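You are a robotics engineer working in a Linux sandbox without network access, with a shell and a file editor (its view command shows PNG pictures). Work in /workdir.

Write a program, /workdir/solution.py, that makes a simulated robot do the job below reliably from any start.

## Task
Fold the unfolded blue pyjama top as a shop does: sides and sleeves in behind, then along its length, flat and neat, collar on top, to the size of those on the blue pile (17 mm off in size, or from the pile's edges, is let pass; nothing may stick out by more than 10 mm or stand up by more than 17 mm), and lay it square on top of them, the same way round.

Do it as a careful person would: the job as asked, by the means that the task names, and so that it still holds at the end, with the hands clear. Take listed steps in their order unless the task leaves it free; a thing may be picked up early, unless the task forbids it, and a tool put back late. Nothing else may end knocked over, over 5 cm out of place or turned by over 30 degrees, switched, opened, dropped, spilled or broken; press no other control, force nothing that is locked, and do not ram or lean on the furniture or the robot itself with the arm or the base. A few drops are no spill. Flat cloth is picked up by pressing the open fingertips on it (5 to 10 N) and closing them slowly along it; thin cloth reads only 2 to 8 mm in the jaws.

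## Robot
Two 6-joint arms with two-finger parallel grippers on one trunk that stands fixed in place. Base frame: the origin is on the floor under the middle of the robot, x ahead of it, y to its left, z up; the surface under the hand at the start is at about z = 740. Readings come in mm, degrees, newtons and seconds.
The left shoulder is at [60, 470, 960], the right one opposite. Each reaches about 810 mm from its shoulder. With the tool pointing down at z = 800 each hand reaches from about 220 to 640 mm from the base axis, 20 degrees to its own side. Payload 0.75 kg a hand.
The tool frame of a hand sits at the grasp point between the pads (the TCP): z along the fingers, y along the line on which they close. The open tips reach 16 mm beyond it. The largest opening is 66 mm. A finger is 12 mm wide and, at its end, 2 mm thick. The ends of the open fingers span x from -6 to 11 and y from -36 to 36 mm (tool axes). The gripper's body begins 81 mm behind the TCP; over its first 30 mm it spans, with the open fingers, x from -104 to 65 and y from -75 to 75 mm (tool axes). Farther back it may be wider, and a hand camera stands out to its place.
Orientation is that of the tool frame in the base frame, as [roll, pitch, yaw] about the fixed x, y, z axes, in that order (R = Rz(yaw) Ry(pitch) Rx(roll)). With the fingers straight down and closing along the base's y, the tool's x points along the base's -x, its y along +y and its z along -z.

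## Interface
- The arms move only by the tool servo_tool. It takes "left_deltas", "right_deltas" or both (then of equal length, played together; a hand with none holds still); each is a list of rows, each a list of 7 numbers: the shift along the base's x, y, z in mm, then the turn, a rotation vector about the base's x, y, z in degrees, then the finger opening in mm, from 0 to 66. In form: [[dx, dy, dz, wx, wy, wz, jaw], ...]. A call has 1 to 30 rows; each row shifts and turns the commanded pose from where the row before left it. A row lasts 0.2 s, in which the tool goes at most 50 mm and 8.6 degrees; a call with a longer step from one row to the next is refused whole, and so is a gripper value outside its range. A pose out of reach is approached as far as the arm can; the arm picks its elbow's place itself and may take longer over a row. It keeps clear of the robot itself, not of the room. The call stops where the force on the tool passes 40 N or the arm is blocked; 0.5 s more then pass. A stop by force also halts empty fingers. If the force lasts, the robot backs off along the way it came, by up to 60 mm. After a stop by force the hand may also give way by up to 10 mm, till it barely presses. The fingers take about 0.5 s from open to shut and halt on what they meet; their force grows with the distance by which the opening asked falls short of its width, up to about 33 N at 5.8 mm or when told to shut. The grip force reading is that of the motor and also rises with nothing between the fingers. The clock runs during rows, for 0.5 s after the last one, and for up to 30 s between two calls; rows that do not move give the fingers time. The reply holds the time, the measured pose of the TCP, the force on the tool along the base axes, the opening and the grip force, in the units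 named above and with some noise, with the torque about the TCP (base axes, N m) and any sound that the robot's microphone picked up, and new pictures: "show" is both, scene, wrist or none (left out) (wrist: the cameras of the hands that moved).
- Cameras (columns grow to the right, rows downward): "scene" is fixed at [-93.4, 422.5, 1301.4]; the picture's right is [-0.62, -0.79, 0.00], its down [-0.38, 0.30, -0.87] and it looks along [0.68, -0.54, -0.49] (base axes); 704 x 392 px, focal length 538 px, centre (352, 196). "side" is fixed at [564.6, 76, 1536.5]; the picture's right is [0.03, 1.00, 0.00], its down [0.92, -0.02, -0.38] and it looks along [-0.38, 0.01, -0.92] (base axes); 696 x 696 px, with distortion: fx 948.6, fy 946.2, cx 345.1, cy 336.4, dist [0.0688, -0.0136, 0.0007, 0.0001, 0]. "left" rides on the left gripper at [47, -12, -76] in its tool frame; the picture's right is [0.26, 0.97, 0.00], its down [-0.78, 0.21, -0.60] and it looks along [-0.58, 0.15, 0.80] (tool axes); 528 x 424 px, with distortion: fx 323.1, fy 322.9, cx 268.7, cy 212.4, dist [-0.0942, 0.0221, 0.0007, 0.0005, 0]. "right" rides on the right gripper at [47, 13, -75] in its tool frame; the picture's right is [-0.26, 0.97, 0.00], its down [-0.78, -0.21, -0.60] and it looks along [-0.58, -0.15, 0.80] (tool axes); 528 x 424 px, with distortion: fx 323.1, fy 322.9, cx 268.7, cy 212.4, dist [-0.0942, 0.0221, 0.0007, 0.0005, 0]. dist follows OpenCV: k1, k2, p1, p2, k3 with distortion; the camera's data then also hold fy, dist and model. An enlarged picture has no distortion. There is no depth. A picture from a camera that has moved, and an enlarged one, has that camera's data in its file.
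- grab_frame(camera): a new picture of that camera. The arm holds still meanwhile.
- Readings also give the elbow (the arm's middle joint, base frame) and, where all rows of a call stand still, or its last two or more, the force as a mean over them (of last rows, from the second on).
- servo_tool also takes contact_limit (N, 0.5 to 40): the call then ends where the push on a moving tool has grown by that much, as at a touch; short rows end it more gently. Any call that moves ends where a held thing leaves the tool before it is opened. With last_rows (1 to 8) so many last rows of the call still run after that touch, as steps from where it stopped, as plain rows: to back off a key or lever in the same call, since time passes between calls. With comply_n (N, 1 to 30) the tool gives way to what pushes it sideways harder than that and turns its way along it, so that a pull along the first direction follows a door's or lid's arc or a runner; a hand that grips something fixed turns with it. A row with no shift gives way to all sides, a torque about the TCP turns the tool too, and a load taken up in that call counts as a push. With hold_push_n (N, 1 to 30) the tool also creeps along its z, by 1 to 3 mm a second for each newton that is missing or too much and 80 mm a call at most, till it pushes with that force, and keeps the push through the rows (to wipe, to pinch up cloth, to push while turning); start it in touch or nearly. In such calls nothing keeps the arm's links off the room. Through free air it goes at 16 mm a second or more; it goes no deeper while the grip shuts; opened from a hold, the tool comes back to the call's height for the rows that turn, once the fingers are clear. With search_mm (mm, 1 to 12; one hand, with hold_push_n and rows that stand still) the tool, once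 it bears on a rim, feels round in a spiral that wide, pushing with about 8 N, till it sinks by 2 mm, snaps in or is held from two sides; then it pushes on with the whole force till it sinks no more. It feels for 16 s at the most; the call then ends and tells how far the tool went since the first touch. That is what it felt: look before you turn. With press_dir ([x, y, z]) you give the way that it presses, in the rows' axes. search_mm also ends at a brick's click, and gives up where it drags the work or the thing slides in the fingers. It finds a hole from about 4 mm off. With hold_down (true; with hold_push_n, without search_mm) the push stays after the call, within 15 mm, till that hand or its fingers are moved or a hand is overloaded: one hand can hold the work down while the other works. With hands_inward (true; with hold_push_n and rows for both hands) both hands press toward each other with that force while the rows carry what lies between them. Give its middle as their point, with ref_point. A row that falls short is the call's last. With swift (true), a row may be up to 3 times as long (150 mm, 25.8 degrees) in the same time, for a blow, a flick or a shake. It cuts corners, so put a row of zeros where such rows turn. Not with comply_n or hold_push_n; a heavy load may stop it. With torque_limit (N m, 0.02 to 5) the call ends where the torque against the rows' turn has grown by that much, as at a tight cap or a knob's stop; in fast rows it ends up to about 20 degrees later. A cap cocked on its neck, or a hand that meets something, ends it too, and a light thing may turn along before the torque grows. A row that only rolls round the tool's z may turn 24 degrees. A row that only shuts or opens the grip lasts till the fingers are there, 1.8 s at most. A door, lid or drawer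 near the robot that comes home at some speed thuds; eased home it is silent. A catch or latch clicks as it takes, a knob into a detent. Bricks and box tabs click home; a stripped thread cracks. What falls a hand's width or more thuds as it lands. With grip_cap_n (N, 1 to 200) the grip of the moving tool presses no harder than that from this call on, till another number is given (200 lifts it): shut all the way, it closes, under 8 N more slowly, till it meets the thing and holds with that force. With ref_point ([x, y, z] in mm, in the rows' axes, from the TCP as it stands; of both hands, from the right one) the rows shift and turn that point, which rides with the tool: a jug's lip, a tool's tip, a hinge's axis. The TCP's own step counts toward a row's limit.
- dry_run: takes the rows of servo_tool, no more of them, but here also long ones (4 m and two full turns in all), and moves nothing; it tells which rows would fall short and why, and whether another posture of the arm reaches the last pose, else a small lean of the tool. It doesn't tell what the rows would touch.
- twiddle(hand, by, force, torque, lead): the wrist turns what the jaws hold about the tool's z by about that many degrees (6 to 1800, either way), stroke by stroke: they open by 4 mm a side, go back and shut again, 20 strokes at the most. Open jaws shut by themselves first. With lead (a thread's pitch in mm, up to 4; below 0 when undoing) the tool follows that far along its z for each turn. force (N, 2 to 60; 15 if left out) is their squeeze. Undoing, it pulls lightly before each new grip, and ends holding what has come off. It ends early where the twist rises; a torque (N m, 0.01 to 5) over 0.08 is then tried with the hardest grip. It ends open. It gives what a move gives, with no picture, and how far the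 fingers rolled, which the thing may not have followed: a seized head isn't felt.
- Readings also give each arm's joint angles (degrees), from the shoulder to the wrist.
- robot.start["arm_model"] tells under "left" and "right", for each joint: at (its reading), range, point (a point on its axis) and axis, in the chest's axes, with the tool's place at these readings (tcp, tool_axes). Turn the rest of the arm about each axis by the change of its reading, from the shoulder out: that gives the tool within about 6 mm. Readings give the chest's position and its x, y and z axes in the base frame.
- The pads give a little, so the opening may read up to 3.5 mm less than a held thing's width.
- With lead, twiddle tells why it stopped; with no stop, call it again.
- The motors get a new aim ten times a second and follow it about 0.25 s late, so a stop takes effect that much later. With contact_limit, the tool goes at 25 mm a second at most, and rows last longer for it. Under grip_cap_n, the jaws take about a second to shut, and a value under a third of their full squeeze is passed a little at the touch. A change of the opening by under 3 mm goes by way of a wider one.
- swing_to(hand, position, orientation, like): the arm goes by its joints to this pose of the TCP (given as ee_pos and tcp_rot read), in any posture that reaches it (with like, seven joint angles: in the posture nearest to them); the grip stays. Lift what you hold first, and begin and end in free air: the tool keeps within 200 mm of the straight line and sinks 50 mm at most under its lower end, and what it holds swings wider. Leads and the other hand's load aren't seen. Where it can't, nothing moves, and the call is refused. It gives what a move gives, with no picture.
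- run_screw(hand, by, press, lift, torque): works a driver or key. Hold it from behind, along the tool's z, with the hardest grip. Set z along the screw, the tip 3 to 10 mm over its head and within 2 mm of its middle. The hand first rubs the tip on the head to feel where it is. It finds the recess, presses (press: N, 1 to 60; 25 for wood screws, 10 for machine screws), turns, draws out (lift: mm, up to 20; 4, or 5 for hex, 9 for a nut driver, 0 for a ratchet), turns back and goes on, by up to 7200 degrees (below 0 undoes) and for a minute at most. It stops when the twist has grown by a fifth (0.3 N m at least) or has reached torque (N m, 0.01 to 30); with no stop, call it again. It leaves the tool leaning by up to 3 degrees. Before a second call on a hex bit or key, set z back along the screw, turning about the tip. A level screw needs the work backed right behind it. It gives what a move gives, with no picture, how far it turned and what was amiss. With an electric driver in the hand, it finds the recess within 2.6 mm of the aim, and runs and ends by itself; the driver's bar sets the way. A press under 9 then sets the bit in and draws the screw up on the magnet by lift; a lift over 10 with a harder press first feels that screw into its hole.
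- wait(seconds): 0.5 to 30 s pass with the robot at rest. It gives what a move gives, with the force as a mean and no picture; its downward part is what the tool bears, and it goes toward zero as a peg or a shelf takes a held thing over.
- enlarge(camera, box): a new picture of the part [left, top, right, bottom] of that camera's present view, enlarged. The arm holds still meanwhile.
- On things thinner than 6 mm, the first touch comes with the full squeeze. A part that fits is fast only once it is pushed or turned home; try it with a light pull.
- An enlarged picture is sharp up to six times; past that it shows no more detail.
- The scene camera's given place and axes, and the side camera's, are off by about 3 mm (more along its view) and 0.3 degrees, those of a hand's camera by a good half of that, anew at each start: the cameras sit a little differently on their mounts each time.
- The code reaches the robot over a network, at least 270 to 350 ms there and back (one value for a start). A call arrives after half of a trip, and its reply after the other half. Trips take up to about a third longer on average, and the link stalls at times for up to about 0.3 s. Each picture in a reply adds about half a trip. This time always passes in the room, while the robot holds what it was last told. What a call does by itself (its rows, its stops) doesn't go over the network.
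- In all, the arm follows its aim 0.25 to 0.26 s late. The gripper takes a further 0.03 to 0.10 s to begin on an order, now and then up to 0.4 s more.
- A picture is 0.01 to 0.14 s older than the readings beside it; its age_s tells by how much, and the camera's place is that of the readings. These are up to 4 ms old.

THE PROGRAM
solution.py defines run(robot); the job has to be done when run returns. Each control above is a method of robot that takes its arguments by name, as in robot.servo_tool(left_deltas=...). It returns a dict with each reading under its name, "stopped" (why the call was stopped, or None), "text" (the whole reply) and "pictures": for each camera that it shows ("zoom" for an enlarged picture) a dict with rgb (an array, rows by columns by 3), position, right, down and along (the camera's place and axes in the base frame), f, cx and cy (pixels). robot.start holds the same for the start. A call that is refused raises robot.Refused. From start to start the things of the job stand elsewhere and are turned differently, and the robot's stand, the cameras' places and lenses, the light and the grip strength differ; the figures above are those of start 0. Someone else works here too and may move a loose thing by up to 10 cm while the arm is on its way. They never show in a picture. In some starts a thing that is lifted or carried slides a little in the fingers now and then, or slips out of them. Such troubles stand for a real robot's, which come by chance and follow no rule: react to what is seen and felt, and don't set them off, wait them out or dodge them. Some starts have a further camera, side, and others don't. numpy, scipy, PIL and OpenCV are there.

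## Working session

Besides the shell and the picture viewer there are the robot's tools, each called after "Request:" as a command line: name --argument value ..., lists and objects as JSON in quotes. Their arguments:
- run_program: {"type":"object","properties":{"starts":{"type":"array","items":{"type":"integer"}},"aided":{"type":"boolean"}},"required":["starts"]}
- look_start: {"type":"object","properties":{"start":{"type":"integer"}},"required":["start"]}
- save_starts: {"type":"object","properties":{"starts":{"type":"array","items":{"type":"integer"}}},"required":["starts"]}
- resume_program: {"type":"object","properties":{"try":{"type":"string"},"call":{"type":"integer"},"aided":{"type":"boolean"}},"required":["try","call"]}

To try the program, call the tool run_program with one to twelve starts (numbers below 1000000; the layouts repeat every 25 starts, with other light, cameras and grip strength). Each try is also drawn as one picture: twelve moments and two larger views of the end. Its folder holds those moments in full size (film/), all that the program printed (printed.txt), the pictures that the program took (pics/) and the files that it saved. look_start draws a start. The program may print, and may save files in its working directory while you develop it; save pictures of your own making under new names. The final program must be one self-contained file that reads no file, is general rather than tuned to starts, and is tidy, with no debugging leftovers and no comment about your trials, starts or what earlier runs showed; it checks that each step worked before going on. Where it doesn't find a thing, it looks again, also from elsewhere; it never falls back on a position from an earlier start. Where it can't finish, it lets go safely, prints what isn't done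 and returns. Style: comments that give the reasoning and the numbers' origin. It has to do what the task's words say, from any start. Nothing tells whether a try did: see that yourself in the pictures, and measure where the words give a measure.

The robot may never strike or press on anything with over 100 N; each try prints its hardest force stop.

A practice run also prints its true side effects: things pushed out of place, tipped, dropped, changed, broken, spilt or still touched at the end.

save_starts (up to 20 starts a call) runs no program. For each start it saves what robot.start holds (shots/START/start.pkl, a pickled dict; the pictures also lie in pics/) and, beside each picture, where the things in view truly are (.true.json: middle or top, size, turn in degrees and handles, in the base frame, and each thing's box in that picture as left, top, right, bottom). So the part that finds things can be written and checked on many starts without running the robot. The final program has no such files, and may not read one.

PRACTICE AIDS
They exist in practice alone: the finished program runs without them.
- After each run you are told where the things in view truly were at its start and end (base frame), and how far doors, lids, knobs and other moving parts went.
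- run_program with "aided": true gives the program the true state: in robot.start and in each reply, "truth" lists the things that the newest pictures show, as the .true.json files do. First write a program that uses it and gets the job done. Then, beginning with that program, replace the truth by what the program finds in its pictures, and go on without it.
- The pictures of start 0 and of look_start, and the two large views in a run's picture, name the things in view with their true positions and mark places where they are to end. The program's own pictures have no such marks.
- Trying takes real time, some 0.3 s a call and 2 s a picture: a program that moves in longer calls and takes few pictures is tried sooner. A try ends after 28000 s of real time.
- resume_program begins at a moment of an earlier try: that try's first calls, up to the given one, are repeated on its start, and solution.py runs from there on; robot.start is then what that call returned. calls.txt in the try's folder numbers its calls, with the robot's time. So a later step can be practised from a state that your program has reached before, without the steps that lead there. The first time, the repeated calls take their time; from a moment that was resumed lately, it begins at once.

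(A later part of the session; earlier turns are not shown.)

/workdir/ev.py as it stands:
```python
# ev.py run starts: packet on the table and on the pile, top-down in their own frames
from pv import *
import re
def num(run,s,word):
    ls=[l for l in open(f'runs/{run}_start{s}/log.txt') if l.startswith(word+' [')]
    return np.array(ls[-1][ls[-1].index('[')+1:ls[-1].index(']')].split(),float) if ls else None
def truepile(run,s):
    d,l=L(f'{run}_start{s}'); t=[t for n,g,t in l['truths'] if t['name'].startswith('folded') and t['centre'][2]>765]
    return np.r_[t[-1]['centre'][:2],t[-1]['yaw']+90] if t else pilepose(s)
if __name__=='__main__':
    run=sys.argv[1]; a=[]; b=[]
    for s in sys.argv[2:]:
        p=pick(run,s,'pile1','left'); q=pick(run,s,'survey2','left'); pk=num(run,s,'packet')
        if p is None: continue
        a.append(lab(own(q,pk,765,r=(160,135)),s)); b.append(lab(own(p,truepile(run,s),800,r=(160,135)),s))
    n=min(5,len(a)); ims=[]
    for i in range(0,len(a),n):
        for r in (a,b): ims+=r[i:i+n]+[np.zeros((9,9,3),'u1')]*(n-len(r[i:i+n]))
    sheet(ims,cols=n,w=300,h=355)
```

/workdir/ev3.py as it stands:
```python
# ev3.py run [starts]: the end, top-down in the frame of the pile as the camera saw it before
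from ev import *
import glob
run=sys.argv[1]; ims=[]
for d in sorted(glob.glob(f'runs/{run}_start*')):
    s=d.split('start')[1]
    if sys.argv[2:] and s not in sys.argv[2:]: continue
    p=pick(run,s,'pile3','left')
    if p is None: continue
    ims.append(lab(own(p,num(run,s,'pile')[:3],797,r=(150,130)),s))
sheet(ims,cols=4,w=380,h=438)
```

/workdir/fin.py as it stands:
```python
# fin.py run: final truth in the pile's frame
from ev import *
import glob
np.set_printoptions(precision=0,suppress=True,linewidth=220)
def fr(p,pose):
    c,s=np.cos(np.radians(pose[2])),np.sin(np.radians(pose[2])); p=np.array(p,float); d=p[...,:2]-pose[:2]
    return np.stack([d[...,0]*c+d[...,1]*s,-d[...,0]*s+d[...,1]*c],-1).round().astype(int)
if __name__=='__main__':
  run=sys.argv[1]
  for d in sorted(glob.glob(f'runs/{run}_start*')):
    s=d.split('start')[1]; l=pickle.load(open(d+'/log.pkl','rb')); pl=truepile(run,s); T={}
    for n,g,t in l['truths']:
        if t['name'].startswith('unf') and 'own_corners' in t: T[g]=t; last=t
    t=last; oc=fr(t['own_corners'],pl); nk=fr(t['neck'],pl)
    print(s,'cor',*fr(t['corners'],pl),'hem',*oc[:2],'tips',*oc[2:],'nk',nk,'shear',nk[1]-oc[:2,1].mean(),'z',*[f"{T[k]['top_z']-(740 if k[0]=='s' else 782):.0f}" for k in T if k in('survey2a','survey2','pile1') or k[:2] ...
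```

Request:
run_program --starts '[750,751,752,753,754,755,756,757,758,759,760,761]' --aided true

```text
start 750: the program ran to its end; ended at 196 s after 85 calls; force stops 0; side effects: none; picture: runs/029_start750/film.png
truly, at the start (base frame, mm): unfolded blue pyjama top middle [436.0, 49.0, 742.0], its own corners (two of the hem, then the upper outer ends) [[648.0, 240.0, 742.0], [684.0, -91.0, 742.0], [349.0, -214.0, 743.0], [295.0, 288.0, 743.0]], the middle of its top edge [234.0, 27.0, 742.0], 100% lying open; folded blue pyjama top middle [361.0, 475.0, 771.0], turned -84.0 degrees; folded blue pyjama top middle [361.0, 482.0, 750.0], turned -87.0 degrees; parcel leaflet middle [642.0, 520.0, 873.0], turned 90.0 degrees
truly, at the end (base frame, mm): unfolded blue pyjama top middle [344.0, 476.0, 792.0], its own corners (two of the hem, then the upper outer ends) [[429.0, 556.0, 788.0], [446.0, 406.0, 787.0], [375.0, 525.0, 793.0], [374.0, 437.0, 787.0]], the middle of its top edge [452.0, 483.0, 787.0], 28% lying open; folded blue pyjama top middle [361.0, 475.0, 771.0], turned -84.0 degrees; folded blue pyjama top middle [361.0, 482.0, 750.0], turned -87.0 degrees; parcel leaflet middle [642.0, 520.0, 873.0], turned 90.0 degrees
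truly, parts that move: small brown box left top flap turns from 90 (shut) to 0 (open) degrees: 0 at the start, 0 to 0 on the way, 0 at the end; small brown box front top flap turns from 90 (shut) to 0 (open) degrees: 0 at the start, 0 to 0 on the way, 0 at the end; small brown box back top flap turns from 90 (shut) to 0 (open) degrees: 0 at the start, 0 to 0 on the way, 0 at the end; small brown box right top flap turns from 90 (shut) to 0 (open) degrees: -0 at the start, -0 to -0 on the way, -0 at the end; small brown box back wall turns from 90 (shut) to 0 (open) degrees: 178 at the start, 178 to 178 on the way, 178 at the end; small brown box left wall turns from 90 (shut) to 0 (open) degrees: 2 at the start, 2 to 2 on the way, 2 at the end; small brown box left bottom flap turns from 90 (shut) to 0 (open) degrees: 0 at the start, 0 to 0 on the way, 0 at the end; small brown box back bottom flap turns from 90 (shut) to 0 (open) degrees: 0 at the start, 0 to 0 on the way, 0 at the end
The folded top lies on the pile: it measures 223 by 188 mm, its edges within 9 mm of the pile's.

start 751: the program ran to its end; ended at 204 s after 91 calls; force stops 0; side effects: none; picture: runs/029_start751/film.png
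truly, at the start (base frame, mm): unfolded blue pyjama top middle [436.0, -69.0, 742.0], its own corners (two of the hem, then the upper outer ends) [[628.0, 142.0, 742.0], [697.0, -184.0, 742.0], [376.0, -339.0, 743.0], [273.0, 154.0, 742.0]], the middle of its top edge [238.0, -110.0, 742.0], 100% lying open; folded blue pyjama top middle [328.0, 397.0, 771.0], turned -67.0 degrees; folded blue pyjama top middle [325.0, 400.0, 750.0], turned -70.0 degrees; parcel leaflet middle [591.0, 420.0, 873.0], turned 90.0 degrees
truly, at the end (base frame, mm): unfolded blue pyjama top middle [315.0, 393.0, 795.0], its own corners (two of the hem, then the upper outer ends) [[360.0, 495.0, 784.0], [422.0, 361.0, 788.0], [333.0, 455.0, 798.0], [318.0, 378.0, 786.0]], the middle of its top edge [420.0, 429.0, 783.0], 27% lying open; folded blue pyjama top middle [328.0, 400.0, 771.0], turned -67.0 degrees; folded blue pyjama top middle [325.0, 402.0, 750.0], turned -70.0 degrees; parcel leaflet middle [591.0, 420.0, 873.0], turned 90.0 degrees
truly, parts that move: small brown box back top flap turns from 90 (shut) to 0 (open) degrees: 0 at the start, 0 to 0 on the way, 0 at the end; small brown box right top flap turns from 90 (shut) to 0 (open) degrees: -0 at the start, -0 to -0 on the way, -0 at the end; small brown box left top flap turns from 90 (shut) to 0 (open) degrees: 0 at the start, 0 to 0 on the way, 0 at the end; small brown box front top flap turns from 90 (shut) to 0 (open) degrees: 0 at the start, 0 to 0 on the way, 0 at the end; small brown box back wall turns from 90 (shut) to 0 (open) degrees: 178 at the start, 178 to 178 on the way, 178 at the end; small brown box left wall turns from 90 (shut) to 0 (open) degrees: 2 at the start, 2 to 2 on the way, 2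 at the end; small brown box back bottom flap turns from 90 (shut) to 0 (open) degrees: 0 at the start, 0 to 0 on the way, 0 at the end; small brown box left bottom flap turns from 90 (shut) to 0 (open) degrees: 0 at the start, 0 to 0 on the way, 0 at the end
The folded top lies on the pile: it measures 222 by 185 mm, its edges within 4 mm of the pile's.

start 752: the program ran to its end; ended at 238 s after 106 calls; force stops 0; side effects: none; picture: runs/029_start752/film.png
truly, at the start (base frame, mm): unfolded blue pyjama top middle [437.0, -27.0, 742.0], its own corners (two of the hem, then the upper outer ends) [[647.0, 166.0, 742.0], [687.0, -164.0, 742.0], [354.0, -291.0, 743.0], [292.0, 210.0, 743.0]], the middle of its top edge [236.0, -52.0, 742.0], 100% lying open; folded blue pyjama top middle [332.0, 406.0, 771.0], turned -115.0 degrees; folded blue pyjama top middle [330.0, 415.0, 750.0], turned -118.0 degrees; parcel leaflet middle [591.0, 470.0, 873.0], turned 90.0 degrees
truly, at the end (base frame, mm): unfolded blue pyjama top middle [324.0, 407.0, 793.0], its own corners (two of the hem, then the upper outer ends) [[428.0, 460.0, 787.0], [384.0, 306.0, 788.0], [379.0, 433.0, 794.0], [329.0, 346.0, 792.0]], the middle of its top edge [429.0, 373.0, 783.0], 28% lying open; folded blue pyjama top middle [332.0, 406.0, 771.0], turned -115.0 degrees; folded blue pyjama top middle [330.0, 415.0, 750.0], turned -118.0 degrees; parcel leaflet middle [591.0, 470.0, 873.0], turned 90.0 degrees
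truly, parts that move: small brown box back top flap turns from 90 (shut) to 0 (open) degrees: 0 at the start, 0 to 0 on the way, 0 at the end; small brown box right top flap turns from 90 (shut) to 0 (open) degrees: -0 at the start, -0 to -0 on the way, -0 at the end; small brown box front top flap turns from 90 (shut) to 0 (open) degrees: 0 at the start, 0 to 0 on the way, 0 at the end; small brown box left top flap turns from 90 (shut) to 0 (open) degrees: 0 at the start, 0 to 0 on the way, 0 at the end; small brown box back wall turns from 90 (shut) to 0 (open) degrees: 178 at the start, 178 to 178 on the way, 178 at the end; small brown box left wall turns from 90 (shut) to 0 (open) degrees: 2 at the start, 2 to 2 on the way, 2 at the end; small brown box back bottom flap turns from 90 (shut) to 0 (open) degrees: 0 at the start, 0 to 0 on the way, 0 at the end; small brown box left bottom flap turns from 90 (shut) to 0 (open) degrees: 0 at the start, 0 to 0 on the way, 0 at the end
The folded top lies on the pile: it measures 226 by 187 mm, its edges within 9 mm of the pile's.

start 753: the program ran to its end; ended at 218 s after 96 calls; force stops 0; side effects: none; picture: runs/029_start753/film.png
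truly, at the start (base frame, mm): unfolded blue pyjama top middle [467.0, -88.0, 742.0], its own corners (two of the hem, then the upper outer ends) [[709.0, 63.0, 742.0], [687.0, -269.0, 742.0], [336.0, -332.0, 743.0], [369.0, 171.0, 743.0]], the middle of its top edge [264.0, -75.0, 742.0], 100% lying open; folded blue pyjama top middle [356.0, 378.0, 771.0], turned -82.0 degrees; folded blue pyjama top middle [356.0, 386.0, 750.0], turned -84.0 degrees
truly, at the end (base frame, mm): unfolded blue pyjama top middle [348.0, 376.0, 793.0], its own corners (two of the hem, then the upper outer ends) [[412.0, 454.0, 783.0], [441.0, 310.0, 787.0], [387.0, 429.0, 799.0], [383.0, 340.0, 787.0]], the middle of its top edge [453.0, 407.0, 783.0], 29% lying open; folded blue pyjama top middle [356.0, 378.0, 771.0], turned -82.0 degrees; folded blue pyjama top middle [356.0, 386.0, 750.0], turned -84.0 degrees; parcel leaflet middle [641.0, 420.0, 873.0], turned 90.0 degrees
truly, parts that move: small brown box back top flap turns from 90 (shut) to 0 (open) degrees: 0 at the start, 0 to 0 on the way, 0 at the end; small brown box front top flap turns from 90 (shut) to 0 (open) degrees: 0 at the start, 0 to 0 on the way, 0 at the end; small brown box left top flap turns from 90 (shut) to 0 (open) degrees: 0 at the start, 0 to 0 on the way, 0 at the end; small brown box left wall turns from 90 (shut) to 0 (open) degrees: 2 at the start, 2 to 2 on the way, 2 at the end; small brown box back wall turns from 90 (shut) to 0 (open) degrees: 178 at the start, 178 to 178 on the way, 178 at the end; small brown box back bottom flap turns from 90 (shut) to 0 (open) degrees: 0 at the start, 0 to 0 on the way, 0 at the end; small brown box right top flap turns from 90 (shut) to 0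 (open) degrees: -0 at the start, -0 to -0 on the way, -0 at the end
Not done: laying the top square on the pile (it measures 225 by 201 mm, its edges within 18 mm of the pile's).

start 754: the program ran to its end; ended at 216 s after 94 calls; force stops 0; side effects: none; picture: runs/029_start754/film.png
truly, at the start (base frame, mm): unfolded blue pyjama top middle [414.0, -56.0, 742.0], its own corners (two of the hem, then the upper outer ends) [[601.0, 160.0, 742.0], [678.0, -164.0, 742.0], [362.0, -327.0, 743.0], [244.0, 163.0, 742.0]], the middle of its top edge [217.0, -103.0, 742.0], 100% lying open; folded blue pyjama top middle [335.0, 398.0, 771.0], turned -77.0 degrees; folded blue pyjama top middle [334.0, 407.0, 750.0], turned -80.0 degrees
truly, at the end (base frame, mm): unfolded blue pyjama top middle [318.0, 395.0, 795.0], its own corners (two of the hem, then the upper outer ends) [[377.0, 472.0, 786.0], [408.0, 341.0, 788.0], [342.0, 446.0, 797.0], [354.0, 346.0, 797.0]], the middle of its top edge [423.0, 403.0, 783.0], 25% lying open; folded blue pyjama top middle [335.0, 398.0, 771.0], turned -77.0 degrees; folded blue pyjama top middle [334.0, 407.0, 750.0], turned -80.0 degrees; parcel leaflet middle [591.0, 470.0, 873.0], turned 90.0 degrees
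truly, parts that move: small brown box back top flap turns from 90 (shut) to 0 (open) degrees: 0 at the start, 0 to 0 on the way, 0 at the end; small brown box front top flap turns from 90 (shut) to 0 (open) degrees: 0 at the start, 0 to 0 on the way, 0 at the end; small brown box left top flap turns from 90 (shut) to 0 (open) degrees: 0 at the start, 0 to 0 on the way, 0 at the end; small brown box right top flap turns from 90 (shut) to 0 (open) degrees: -0 at the start, -0 to -0 on the way, -0 at the end; small brown box left wall turns from 90 (shut) to 0 (open) degrees: 2 at the start, 2 to 2 on the way, 2 at the end; small brown box back wall turns from 90 (shut) to 0 (open) degrees: 178 at the start, 178 to 178 on the way, 178 at the end; small brown box left bottom flap turns from 90 (shut) to 0 (open) degrees: 0 at the start, 0 to 0 on the way, 0 at the end; small brown box back bottom flap turns from 90 (shut) to 0 (open) degrees: 0 at the start, 0 to 0 on the way, 0 at the end
The folded top lies on the pile: it measures 221 by 178 mm, its edges within 8 mm of the pile's.

start 755: the program ran to its end; ended at 199 s after 90 calls; force stops 0; side effects: none; picture: runs/029_start755/film.png
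truly, at the start (base frame, mm): unfolded blue pyjama top middle [416.0, -10.0, 742.0], its own corners (two of the hem, then the upper outer ends) [[628.0, 181.0, 742.0], [664.0, -150.0, 742.0], [331.0, -272.0, 742.0], [275.0, 229.0, 743.0]], the middle of its top edge [214.0, -32.0, 742.0], 100% lying open; folded blue pyjama top middle [323.0, 401.0, 771.0], turned -70.0 degrees; folded blue pyjama top middle [321.0, 405.0, 750.0], turned -73.0 degrees; parcel leaflet middle [591.0, 470.0, 873.0], turned 90.0 degrees
truly, at the end (base frame, mm): unfolded blue pyjama top middle [304.0, 393.0, 793.0], its own corners (two of the hem, then the upper outer ends) [[366.0, 485.0, 789.0], [401.0, 346.0, 786.0], [329.0, 454.0, 799.0], [339.0, 347.0, 795.0]], the middle of its top edge [408.0, 411.0, 783.0], 27% lying open; folded blue pyjama top middle [323.0, 401.0, 771.0], turned -70.0 degrees; folded blue pyjama top middle [321.0, 406.0, 750.0], turned -73.0 degrees; parcel leaflet middle [591.0, 470.0, 873.0], turned 90.0 degrees
truly, parts that move: small brown box back top flap turns from 90 (shut) to 0 (open) degrees: 0 at the start, 0 to 0 on the way, 0 at the end; small brown box right top flap turns from 90 (shut) to 0 (open) degrees: -0 at the start, -0 to -0 on the way, -0 at the end; small brown box front top flap turns from 90 (shut) to 0 (open) degrees: 0 at the start, 0 to 0 on the way, 0 at the end; small brown box left top flap turns from 90 (shut) to 0 (open) degrees: 0 at the start, 0 to 0 on the way, 0 at the end; small brown box back wall turns from 90 (shut) to 0 (open) degrees: 178 at the start, 178 to 178 on the way, 178 at the end; small brown box left wall turns from 90 (shut) to 0 (open) degrees: 2 at the start, 2 to 2 on the way, 2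 at the end; small brown box back bottom flap turns from 90 (shut) to 0 (open) degrees: 0 at the start, 0 to 0 on the way, 0 at the end
The folded top lies on the pile: it measures 223 by 184 mm, its edges within 12 mm of the pile's.

start 756: the program ran to its end; ended at 220 s after 98 calls; force stops 0; side effects: none; picture: runs/029_start756/film.png
truly, at the start (base frame, mm): unfolded blue pyjama top middle [432.0, -68.0, 742.0], its own corners (two of the hem, then the upper outer ends) [[646.0, 121.0, 742.0], [679.0, -210.0, 742.0], [343.0, -330.0, 743.0], [292.0, 172.0, 743.0]], the middle of its top edge [230.0, -88.0, 742.0], 100% lying open; folded blue pyjama top middle [356.0, 394.0, 771.0], turned -96.0 degrees; folded blue pyjama top middle [354.0, 392.0, 750.0], turned -99.0 degrees
truly, at the end (base frame, mm): unfolded blue pyjama top middle [345.0, 394.0, 784.0], its own corners (two of the hem, then the upper outer ends) [[432.0, 465.0, 786.0], [423.0, 331.0, 750.0], [392.0, 418.0, 786.0], [366.0, 335.0, 780.0]], the middle of its top edge [457.0, 395.0, 783.0], 27% lying open; folded blue pyjama top middle [357.0, 438.0, 750.0], turned -96.0 degrees; folded blue pyjama top middle [360.0, 453.0, 771.0], turned -95.0 degrees; parcel leaflet middle [641.0, 420.0, 873.0], turned 90.0 degrees
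truly, parts that move: small brown box back top flap turns from 90 (shut) to 0 (open) degrees: 0 at the start, 0 to 0 on the way, 0 at the end; small brown box right top flap turns from 90 (shut) to 0 (open) degrees: -0 at the start, -0 to -0 on the way, -0 at the end; small brown box back wall turns from 90 (shut) to 0 (open) degrees: 178 at the start, 178 to 178 on the way, 178 at the end; small brown box left top flap turns from 90 (shut) to 0 (open) degrees: 0 at the start, 0 to 0 on the way, 0 at the end; small brown box front top flap turns from 90 (shut) to 0 (open) degrees: 0 at the start, 0 to 0 on the way, 0 at the end; small brown box left wall turns from 90 (shut) to 0 (open) degrees: 2 at the start, 2 to 2 on the way, 2 at the end; small brown box left bottom flap turns from 90 (shut) to 0 (open) degrees: 0 at the start, 0 to 0 on the way, 0 at the end; small brown box back bottom flap turns from 90 (shut) to 0 (open) degrees: 0 at the start, 0 to 0 on the way, 0 at the end
The folded top lies on the pile: it measures 223 by 176 mm, its edges within 9 mm of the pile's.

start 757: the program ran to its end; ended at 196 s after 90 calls; force stops 0; side effects: none; picture: runs/029_start757/film.png
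truly, at the start (base frame, mm): unfolded blue pyjama top middle [420.0, -24.0, 742.0], its own corners (two of the hem, then the upper outer ends) [[613.0, 186.0, 742.0], [680.0, -141.0, 742.0], [359.0, -295.0, 743.0], [256.0, 199.0, 743.0]], the middle of its top edge [221.0, -65.0, 742.0], 100% lying open; folded blue pyjama top middle [326.0, 400.0, 771.0], turned -75.0 degrees; folded blue pyjama top middle [325.0, 409.0, 750.0], turned -78.0 degrees
truly, at the end (base frame, mm): unfolded blue pyjama top middle [309.0, 393.0, 793.0], its own corners (two of the hem, then the upper outer ends) [[380.0, 487.0, 789.0], [407.0, 333.0, 787.0], [327.0, 365.0, 804.0], [349.0, 356.0, 805.0]], the middle of its top edge [412.0, 415.0, 783.0], 29% lying open; folded blue pyjama top middle [326.0, 400.0, 771.0], turned -75.0 degrees; folded blue pyjama top middle [325.0, 409.0, 750.0], turned -78.0 degrees; parcel leaflet middle [591.0, 470.0, 873.0], turned 90.0 degrees
truly, parts that move: small brown box back top flap turns from 90 (shut) to 0 (open) degrees: 0 at the start, 0 to 0 on the way, 0 at the end; small brown box right top flap turns from 90 (shut) to 0 (open) degrees: -0 at the start, -0 to -0 on the way, -0 at the end; small brown box front top flap turns from 90 (shut) to 0 (open) degrees: 0 at the start, 0 to 0 on the way, 0 at the end; small brown box left top flap turns from 90 (shut) to 0 (open) degrees: 0 at the start, 0 to 0 on the way, 0 at the end; small brown box back wall turns from 90 (shut) to 0 (open) degrees: 178 at the start, 178 to 178 on the way, 178 at the end; small brown box left wall turns from 90 (shut) to 0 (open) degrees: 2 at the start, 2 to 2 on the way, 2 at the end; small brown box back bottom flap turns from 90 (shut)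 to 0 (open) degrees: 0 at the start, 0 to 0 on the way, 0 at the end
The folded top lies on the pile: it measures 223 by 191 mm, its edges within 9 mm of the pile's.

start 758: the program ran to its end; ended at 234 s after 106 calls; force stops 0; side effects: none; picture: runs/029_start758/film.png
truly, at the start (base frame, mm): unfolded blue pyjama top middle [429.0, -53.0, 742.0], its own corners (two of the hem, then the upper outer ends) [[643.0, 136.0, 742.0], [676.0, -195.0, 742.0], [341.0, -315.0, 743.0], [289.0, 187.0, 743.0]], the middle of its top edge [227.0, -73.0, 742.0], 100% lying open; folded blue pyjama top middle [386.0, 369.0, 771.0], turned -97.0 degrees; folded blue pyjama top middle [385.0, 366.0, 750.0], turned -100.0 degrees; parcel leaflet middle [641.0, 420.0, 873.0], turned 90.0 degrees
truly, at the end (base frame, mm): unfolded blue pyjama top middle [376.0, 371.0, 792.0], its own corners (two of the hem, then the upper outer ends) [[461.0, 462.0, 748.0], [432.0, 260.0, 784.0], [430.0, 405.0, 790.0], [359.0, 407.0, 787.0]], the middle of its top edge [491.0, 353.0, 783.0], 32% lying open; folded blue pyjama top middle [387.0, 369.0, 771.0], turned -97.0 degrees; folded blue pyjama top middle [385.0, 366.0, 750.0], turned -100.0 degrees; parcel leaflet middle [641.0, 420.0, 873.0], turned 90.0 degrees
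truly, parts that move: small brown box front top flap turns from 90 (shut) to 0 (open) degrees: 0 at the start, 0 to 0 on the way, 0 at the end; small brown box back top flap turns from 90 (shut) to 0 (open) degrees: 0 at the start, 0 to 0 on the way, 0 at the end; small brown box right top flap turns from 90 (shut) to 0 (open) degrees: -0 at the start, -0 to -0 on the way, -0 at the end; small brown box back wall turns from 90 (shut) to 0 (open) degrees: 178 at the start, 178 to 178 on the way, 178 at the end; small brown box left top flap turns from 90 (shut) to 0 (open) degrees: 0 at the start, 0 to 0 on the way, 0 at the end; small brown box left wall turns from 90 (shut) to 0 (open) degrees: 2 at the start, 2 to 2 on the way, 2 at the end; small brown box back bottom flap turns from 90 (shut) to 0 (open) degrees: 0 at the start, 0 to 0 on the way, 0 at the end
Not done: laying the top square on the pile (it measures 227 by 217 mm, its edges within 18 mm of the pile's).

start 759: the program ran to its end; ended at 212 s after 95 calls; force stops 0; side effects: none; picture: runs/029_start759/film.png
truly, at the start (base frame, mm): unfolded blue pyjama top middle [420.0, -13.0, 742.0], its own corners (two of the hem, then the upper outer ends) [[630.0, 180.0, 742.0], [669.0, -151.0, 742.0], [336.0, -277.0, 743.0], [276.0, 224.0, 743.0]], the middle of its top edge [219.0, -37.0, 742.0], 100% lying open; folded blue pyjama top middle [333.0, 405.0, 771.0], turned -71.0 degrees; folded blue pyjama top middle [331.0, 411.0, 750.0], turned -74.0 degrees
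truly, at the end (base frame, mm): unfolded blue pyjama top middle [323.0, 404.0, 794.0], its own corners (two of the hem, then the upper outer ends) [[371.0, 494.0, 783.0], [430.0, 370.0, 787.0], [333.0, 472.0, 800.0], [365.0, 360.0, 795.0]], the middle of its top edge [425.0, 442.0, 783.0], 27% lying open; folded blue pyjama top middle [333.0, 405.0, 771.0], turned -71.0 degrees; folded blue pyjama top middle [331.0, 411.0, 750.0], turned -74.0 degrees; parcel leaflet middle [591.0, 470.0, 873.0], turned 90.0 degrees
truly, parts that move: small brown box back top flap turns from 90 (shut) to 0 (open) degrees: 0 at the start, 0 to 0 on the way, 0 at the end; small brown box right top flap turns from 90 (shut) to 0 (open) degrees: -0 at the start, -0 to -0 on the way, -0 at the end; small brown box front top flap turns from 90 (shut) to 0 (open) degrees: 0 at the start, 0 to 0 on the way, 0 at the end; small brown box back wall turns from 90 (shut) to 0 (open) degrees: 178 at the start, 178 to 178 on the way, 178 at the end; small brown box left top flap turns from 90 (shut) to 0 (open) degrees: 0 at the start, 0 to 0 on the way, 0 at the end; small brown box left wall turns from 90 (shut) to 0 (open) degrees: 2 at the start, 2 to 2 on the way, 2 at the end; small brown box back bottom flap turns from 90 (shut) to 0 (open) degrees: 0 at the start, 0 to 0 on the way, 0 at the end
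The folded top lies on the pile: it measures 221 by 182 mm, its edges within 4 mm of the pile's.

start 760: the program ran to its end; ended at 174 s after 76 calls; force stops 0; side effects: none; picture: runs/029_start760/film.png
truly, at the start (base frame, mm): unfolded blue pyjama top middle [407.0, -57.0, 742.0], its own corners (two of the hem, then the upper outer ends) [[639.0, 109.0, 742.0], [638.0, -224.0, 742.0], [291.0, -309.0, 743.0], [293.0, 195.0, 743.0]], the middle of its top edge [204.0, -57.0, 742.0], 100% lying open; folded blue pyjama top middle [343.0, 382.0, 771.0], turned -89.0 degrees; folded blue pyjama top middle [342.0, 385.0, 750.0], turned -92.0 degrees
truly, at the end (base frame, mm): unfolded blue pyjama top middle [327.0, 389.0, 793.0], its own corners (two of the hem, then the upper outer ends) [[409.0, 463.0, 786.0], [409.0, 312.0, 787.0], [375.0, 430.0, 796.0], [349.0, 345.0, 786.0]], the middle of its top edge [439.0, 379.0, 783.0], 29% lying open; folded blue pyjama top middle [343.0, 382.0, 771.0], turned -89.0 degrees; folded blue pyjama top middle [342.0, 385.0, 750.0], turned -92.0 degrees; parcel leaflet middle [591.0, 470.0, 873.0], turned 90.0 degrees
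truly, parts that move: small brown box back top flap turns from 90 (shut) to 0 (open) degrees: 0 at the start, 0 to 0 on the way, 0 at the end; small brown box right top flap turns from 90 (shut) to 0 (open) degrees: -0 at the start, -0 to -0 on the way, -0 at the end; small brown box front top flap turns from 90 (shut) to 0 (open) degrees: 0 at the start, 0 to 0 on the way, 0 at the end; small brown box left top flap turns from 90 (shut) to 0 (open) degrees: 0 at the start, 0 to 0 on the way, 0 at the end; small brown box back wall turns from 90 (shut) to 0 (open) degrees: 178 at the start, 178 to 178 on the way, 178 at the end; small brown box left wall turns from 90 (shut) to 0 (open) degrees: 2 at the start, 2 to 2 on the way, 2 at the end; small brown box back bottom flap turns from 90 (shut) to 0 (open) degrees: 0 at the start, 0 to 0 on the way, 0 at the end; small brown box left bottom flap turns from 90 (shut) to 0 (open) degrees: 0 at the start, 0 to 0 on the way, 0 at the end
The folded top lies on the pile: it measures 229 by 191 mm, its edges within 12 mm of the pile's.

start 761: the program ran to its end; ended at 188 s after 85 calls; force stops 0; side effects: none; picture: runs/029_start761/film.png
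truly, at the start (base frame, mm): unfolded blue pyjama top middle [457.0, -65.0, 742.0], its own corners (two of the hem, then the upper outer ends) [[678.0, 116.0, 742.0], [698.0, -216.0, 742.0], [358.0, -324.0, 743.0], [327.0, 180.0, 743.0]], the middle of its top edge [254.0, -77.0, 742.0], 100% lying open; folded blue pyjama top middle [358.0, 376.0, 771.0], turned -96.0 degrees; folded blue pyjama top middle [356.0, 374.0, 750.0], turned -99.0 degrees
truly, at the end (base frame, mm): unfolded blue pyjama top middle [345.0, 376.0, 793.0], its own corners (two of the hem, then the upper outer ends) [[433.0, 447.0, 787.0], [418.0, 295.0, 787.0], [387.0, 420.0, 788.0], [367.0, 315.0, 801.0]], the middle of its top edge [454.0, 369.0, 783.0], 27% lying open; folded blue pyjama top middle [358.0, 376.0, 771.0], turned -96.0 degrees; folded blue pyjama top middle [356.0, 374.0, 750.0], turned -99.0 degrees; parcel leaflet middle [641.0, 420.0, 873.0], turned 90.0 degrees
truly, parts that move: small brown box left top flap turns from 90 (shut) to 0 (open) degrees: 0 at the start, 0 to 0 on the way, 0 at the end; small brown box back top flap turns from 90 (shut) to 0 (open) degrees: 0 at the start, 0 to 0 on the way, 0 at the end; small brown box front top flap turns from 90 (shut) to 0 (open) degrees: 0 at the start, 0 to 0 on the way, 0 at the end; small brown box right top flap turns from 90 (shut) to 0 (open) degrees: -0 at the start, -0 to -0 on the way, -0 at the end; small brown box back wall turns from 90 (shut) to 0 (open) degrees: 178 at the start, 178 to 178 on the way, 178 at the end; small brown box left wall turns from 90 (shut) to 0 (open) degrees: 2 at the start, 2 to 2 on the way, 2 at the end; small brown box back bottom flap turns from 90 (shut)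 to 0 (open) degrees: 0 at the start, 0 to 0 on the way, 0 at the end
The folded top lies on the pile: it measures 224 by 184 mm, its edges within 4 mm of the pile's.
```

```bash
cd /workdir && python3 fin.py 029 | cut -c1-200 && python3 st.py 029 | cut -c1-130 && for s in 753 756 758 757 761; do echo "== $s"; grep -vE '^#|truth|TEXT' runs/029_start$s/log.txt | cut -c1-150 | tail -22; done; python3 ev3.py 029
```

```text
750 cor [-118  -90] [ 86 -93] [ 72 105] [-110   96] hem [76 73] [ 77 -78] tips [19 48] [  9 -39] nk [91 -2] shear 0.5 z 38 44 39 39 33 33 33 33 33 33
751 cor [-108  -87] [ 92 -88] [86 88] [-104   89] hem [67 75] [ 71 -73] tips [26 49] [-18 -16] nk [96 -9] shear -10.0 z 47 44 44 44 44 44 42 32 32 32
752 cor [103 -88] [88 96] [-108   77] [-102 -101] hem [64 90] [ 89 -69] tips [31 44] [ 23 -56] nk [102  11] shear 0.5 z 38 42 34 33 33 32 32 32 32 32
753 cor [ -92 -101] [105 -82] [ 86 102] [-107   84] hem [66 67] [ 75 -79] tips [38 46] [ 21 -41] nk [100  15] shear 21.0 z 38 39 39 39 39 39 34 30 30 30
754 cor [-120  -74] [ 77 -98] [83 84] [-104   88] hem [58 63] [ 58 -72] tips [18 45] [  7 -55] nk [ 87 -15] shear -10.5 z 51 41 40 40 40 33 31 31 31 31
755 cor [-124  -75] [  74 -106] [89 75] [-101   99] hem [69 64] [ 54 -78] tips [24 48] [ -3 -56] nk [ 83 -20] shear -13.0 z 44 41 39 39 39 37 37 30 29 29
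756 cor [  93 -147] [90 36] [-105   25] [-108 -139] hem [71 18] [  73 -116] tips [ 35 -32] [  16 -117] nk [102 -49] shear 0.0 z 42 42 37 33 33 33 33 33 29 29
757 cor [-127  -84] [  75 -110] [88 84] [-107  102] hem [75 70] [ 61 -86] tips [ -8 -34] [ 11 -48] nk [87 -8] shear 0.0 z 40 41 36 36 34 32 31 31 31 31
758 cor [102 -93] [ 81 101] [-93  90] [-114  -96] hem [ 62 101] [  58 -103] tips [38 41] [-32  34] nk [105  -3] shear -2.0 z 48 51 41 37 37 37 37 37 36 36
759 cor [-105  -92] [102 -79] [87 91] [-102   82] hem [65 72] [ 80 -65] tips [22 63] [ 16 -53] nk [99  5] shear 1.5 z 45 44 37 34 33 33 33 33 31 33
760 cor [  83 -100] [95 89] [-103  108] [-123  -79] hem [67 80] [ 65 -71] tips [33 47] [  5 -37] nk [96 -5] shear -9.5 z 35 42 40 38 34 34 34 34 34 34
761 cor [ 95 -91] [91 90] [-107   83] [-111  -91] hem [67 78] [ 68 -74] tips [24 47] [ 15 -60] nk [96  3] shear 1.0 z 38 42 35 35 35 32 31 31 30 30
750 g 2.3,2.3 3.6,3.0 8.5 7.8 | st [-3 109 92 90 82 90 90] | pk 222x196 nk 14,-10 top 778 | pl [-6 1 0 222 188] top 826 0821 1821 
751 g 2.2,2.3 3.6,3.8 8.5 7.5 | st [0 88 86 93 79 82 90] | pk 224x185 nk 21,-19 top 787 | pl [-2 -1 0 222 185] top 826 0826 1826 2
752 g 2.5,2.1 4.2,4.7 9.6 9.1 | st [0 81 81 84 101 94 96] | pk 227x188 nk 23,-6 top 778 | pl [4 -3 4 226 187] top 824 0816 1815 28
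753 g 2.3,1.8 3.1,3.9 7.0 6.5 | st [2 122 97 88 52 75 96] | pk 228x189 nk 27,-2 top 778 | pl [1 -4 4 225 202] top 821 0821 1821 28
754 g 2.8,2.5 4.5,3.4 9.0 7.0 | st [-2 60 79 95 102 87 87] | pk 226x179 nk 24,-21 top 791 | pl [-7 0 -4 221 178] top 823 0822 1822
755 g 2.8,2.8 3.7,3.3 10.6 9.6 | st [-1 88 84 90 81 81 91] | pk 221x187 nk 20,-16 top 784 | pl [-10 -3 -5 223 184] top 823 0821 18
756 g 2.6,0.8 0.0 2.6 4.4,3.4 7.3 6.5 | st [0 76 81 85 92 89 97] | pk 227x189 nk 27,-6 top 782 | pl [-1 4 1 223 176] top 824 0819 
757 g 2.5,2.4 3.9 3.4,3.9 9.9 9.5 | st [1 84 87 90 100 93 97] | pk 228x192 nk 24,-8 top 780 | pl [-8 -2 -4 223 191] top 823 0818 1
758 g 2.2,2.5 2.5 3.6,3.9 8.4 8.1 | st [-2 228 87 109 56 80 91] | pk 230x209 nk 43,-24 top 788 | pl [3 -1 -2 227 217] top 833 0823
759 g 2.4,2.4 3.9,3.6 8.4 7.5 8.4 7.5 | st [-1 85 84 90 82 83 88] | pk 223x177 nk 21,-14 top 785 | pl [0 -1 4 221 182] top 826 081
760 g 2.6,2.3 2.9,3.8 9.2 8.8 | st [-2 98 87 90 80 89 92] | pk 230x195 nk 32,-12 top 775 | pl [-5 4 -4 228 191] top 824 0822 1820 
761 g 2.3,0.4 2.5 4.1,3.5 7.6 6.7 | st [1 80 84 86 87 83 92] | pk 228x182 nk 26,-9 top 778 | pl [-2 -1 1 224 184] top 824 0817 181
== 753
INJECT done
folded? [727.2  23.1   8.5  66.5  88.5  90.4 112.9  81.1  90.1] 0.91 0.04
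strip [727.2  23.1   8.5  66.5  88.5  90.4 112.9  81.1  90.1]
folded? [718.9 -35.2   2.  121.9  96.8  88.2  52.2  75.2  96.3] 0.93 0.03
strip [718.9 -35.2   2.  121.9  96.8  88.2  52.2  75.2  96.3]
hem [502.3 -37.2   2.7  84.1  85.5] [500.3 -22.    2.   87.   86. ] -218.0
top? [420.  -41.8   2.2 228.4 189.2] 0.95 0.01
packet [420.  -41.8   2.2 228.4 189.2]
collar [18.3 -1.2  4.5 99.4]
pile [356.7 378.3   7.7   0.3] [0.9548387096774194, 0.832258064516129]
  misplaced 0.05357142857142857
  left below 0.0 1.0
  pile misplaced 0.0
placed [  1.4  -3.9   4.5 224.8 201.5] cov 0.8862275449101796 0.009036144578313253
Traceback (most recent call last):
  File "solution.py", line 1204, in run
    print(f"The folded top lies on the pile: {inspect(rig, *stack(rig, packet, pile))}.")
                                              ~~~~~~~^^^^^^^^^^^^^^^^^^^^^^^^^^^^^^^^
  File "solution.py", line 1189, in inspect
    raise Trouble(report)
<run_path>.Trouble: it measures 225 by 201 mm, its edges within 18 mm of the pile's

== 756
  misplaced 0.022727272727272728
top? [700.3 -50.4   0.7   0.1   0.3] 0.98 0.01
  hem end [-1.2 -1.8 -0.5 -0.  -0. ]
  misplaced 0.004024144869215292
top? [705.3 -54.3  -0.3   0.1   0.3] 0.95 0.01
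squared [705.3 -54.3  -0.3   0.1   0.3] [710.  -50.    0.    0.1   0.3]
outermost [(-334.0, 242.0), (-322.0, 90.0)]
outermost [(-338.0, 246.0)]
outermost [(-382.0, 98.0)]
folded? [705.2 -48.2   0.1  75.9  81.2  85.   92.3  89.3  97.1] 0.99 0.0
strip [705.2 -48.2   0.1  75.9  81.2  85.   92.3  89.3  97.1]
hem [503.5 -68.1  -0.9  86.1  89.5] [505.2 -53.4   0.1  84.1  85.3] -200.0
top? [426.5 -70.3  -0.7 227.1 188.7] 0.99 0.0
packet [426.5 -70.3  -0.7 227.1 188.7]
collar [21.1  1.   3.5 92.1]
pile [359.5 389.4  -7.5  -0.1] [0.961038961038961, 0.8387096774193549]
INJECT after find_pile
INJECT done
  misplaced 0.01834862385321101
  left below 0.0 1.0
  pile misplaced 0.25
placed [ -0.9   4.3   1.  223.1 176.3] cov 0.75625 0.13249211356466878
== 758
top? [429.5 -11.3   2.  230.1 214.7] 0.73 0.12
packet [429.5 -11.3   2.  230.1 214.7]
collar [ 26.7 -16.7  -2.1  85.9]
top? [431.8  -7.9   5.6 230.  210. ] 0.75 0.1
packet [431.8  -7.9   5.6 230.  210. ]
pile [379.8 374.1  -7.8  -0.1] [0.9545454545454546, 0.8451612903225807]
  misplaced 0.32038834951456313
top? [431.9  -8.4   5.8 229.7 209. ] 0.77 0.11
packet [431.9  -8.4   5.8 229.7 209. ]
pile [379.9 374.   -7.7  -0.2] [0.961038961038961, 0.8258064516129032]
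  misplaced 0.2912621359223301
  left below 0.0 0.14583333333333334
  pile misplaced 0.0
placed [  3.2  -0.7  -2.1 227.1 217. ] cov 0.6954022988505747 0.07803468208092486
Traceback (most recent call last):
  File "solution.py", line 1204, in run
    print(f"The folded top lies on the pile: {inspect(rig, *stack(rig, packet, pile))}.")
                                              ~~~~~~~^^^^^^^^^^^^^^^^^^^^^^^^^^^^^^^^
  File "solution.py", line 1189, in inspect
    raise Trouble(report)
<run_path>.Trouble: it measures 227 by 217 mm, its edges within 18 mm of the pile's

== 757
top [651.6  21.8  11.7  -0.3   0.1] 1.0 0.08714596949891068 739.9020731097278 ['scene', 'right', 'left', 'side']
pile [333.  400.3  14.2  -0.7] [0.9539473684210527, 0.8441558441558441]
  misplaced 0.05757575757575758
top? [699.8 -25.4   0.6  -0.3   0.1] 0.75 0.05
  hem end [-10.4   7.9   2.   -0.   -0. ]
  misplaced 0.011737089201877934
top? [710.3 -24.8   0.6  -0.3   0.1] 0.91 0.01
squared [710.3 -24.8   0.6  -0.3   0.1] [710.  -25.    0.   -0.3   0.1]
INJECT drop over
outermost [(-324.0, 178.0), (-326.8936170212766, 90.0)]
outermost [(-366.0, 106.0)]
folded? [708.8 -25.5   1.4  84.1  87.   90.4  99.9  93.3  96.9] 0.88 0.0
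strip [708.8 -25.5   1.4  84.1  87.   90.4  99.9  93.3  96.9]
hem [511.9 -43.4  -0.5  90.6  92.1] [512.  -35.    1.4  92.   90.1] -197.0
top? [428.6 -42.   -0.2 228.4 192.5] 0.98 0.0
packet [428.6 -42.   -0.2 228.4 192.5]
collar [15.   0.4 -3.8 95.9]
pile [332.5 400.4  14.2  -0.6] [0.8441558441558441, 0.9605263157894737]
  misplaced 0.01904761904761905
  left below 0.0 0.6458333333333334
  pile misplaced 0.0
placed [ -7.9  -1.9  -3.6 223.3 190.9] cov 0.7852760736196319 0.0036231884057971015
== 761
top [694.9 -49.4   3.7  -0.1  -0.2] 1.0 0.07 740.4045826498509 ['scene', 'right', 'left', 'side']
pile [364.  375.   -6.6   0.1] [0.9612903225806452, 0.8387096774193549]
  misplaced 0.004914004914004914
top? [702.7 -47.    2.8  -0.1  -0.2] 0.86 0.01
  hem end [-4.7 -2.  -0.6 -0.  -0. ]
  misplaced 0.00641025641025641
top? [711.5 -53.6   0.5  -0.1  -0.2] 0.96 0.01
squared [711.5 -53.6   0.5  -0.1  -0.2] [710.7 -50.    0.   -0.1  -0.2]
outermost [(-338.0, 242.0), (-322.0, 94.0)]
outermost [(-360.0, 90.0)]
folded? [712.2 -48.3   1.   80.3  84.5  85.9  87.   82.6  91.9] 0.93 0.0
strip [712.2 -48.3   1.   80.3  84.5  85.9  87.   82.6  91.9]
hem [504.5 -56.2   1.   83.5  84.8] [503.2 -54.    1.   83.7  83.6] -209.0
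top? [422.5 -60.3  -1.  228.1 181.6] 1.0 0.0
packet [422.5 -60.3  -1.  228.1 181.6]
collar [18.  -4.4 -0.9 91.8]
pile [364.3 374.2  -7.1  -0.3] [0.9415584415584416, 0.832258064516129]
  misplaced 0.008620689655172414
  left below 0.0 1.0
  pile misplaced 0.0
placed [ -2.2  -1.2   1.2 223.5 183.8] cov 0.9875776397515528 0.003105590062111801
```

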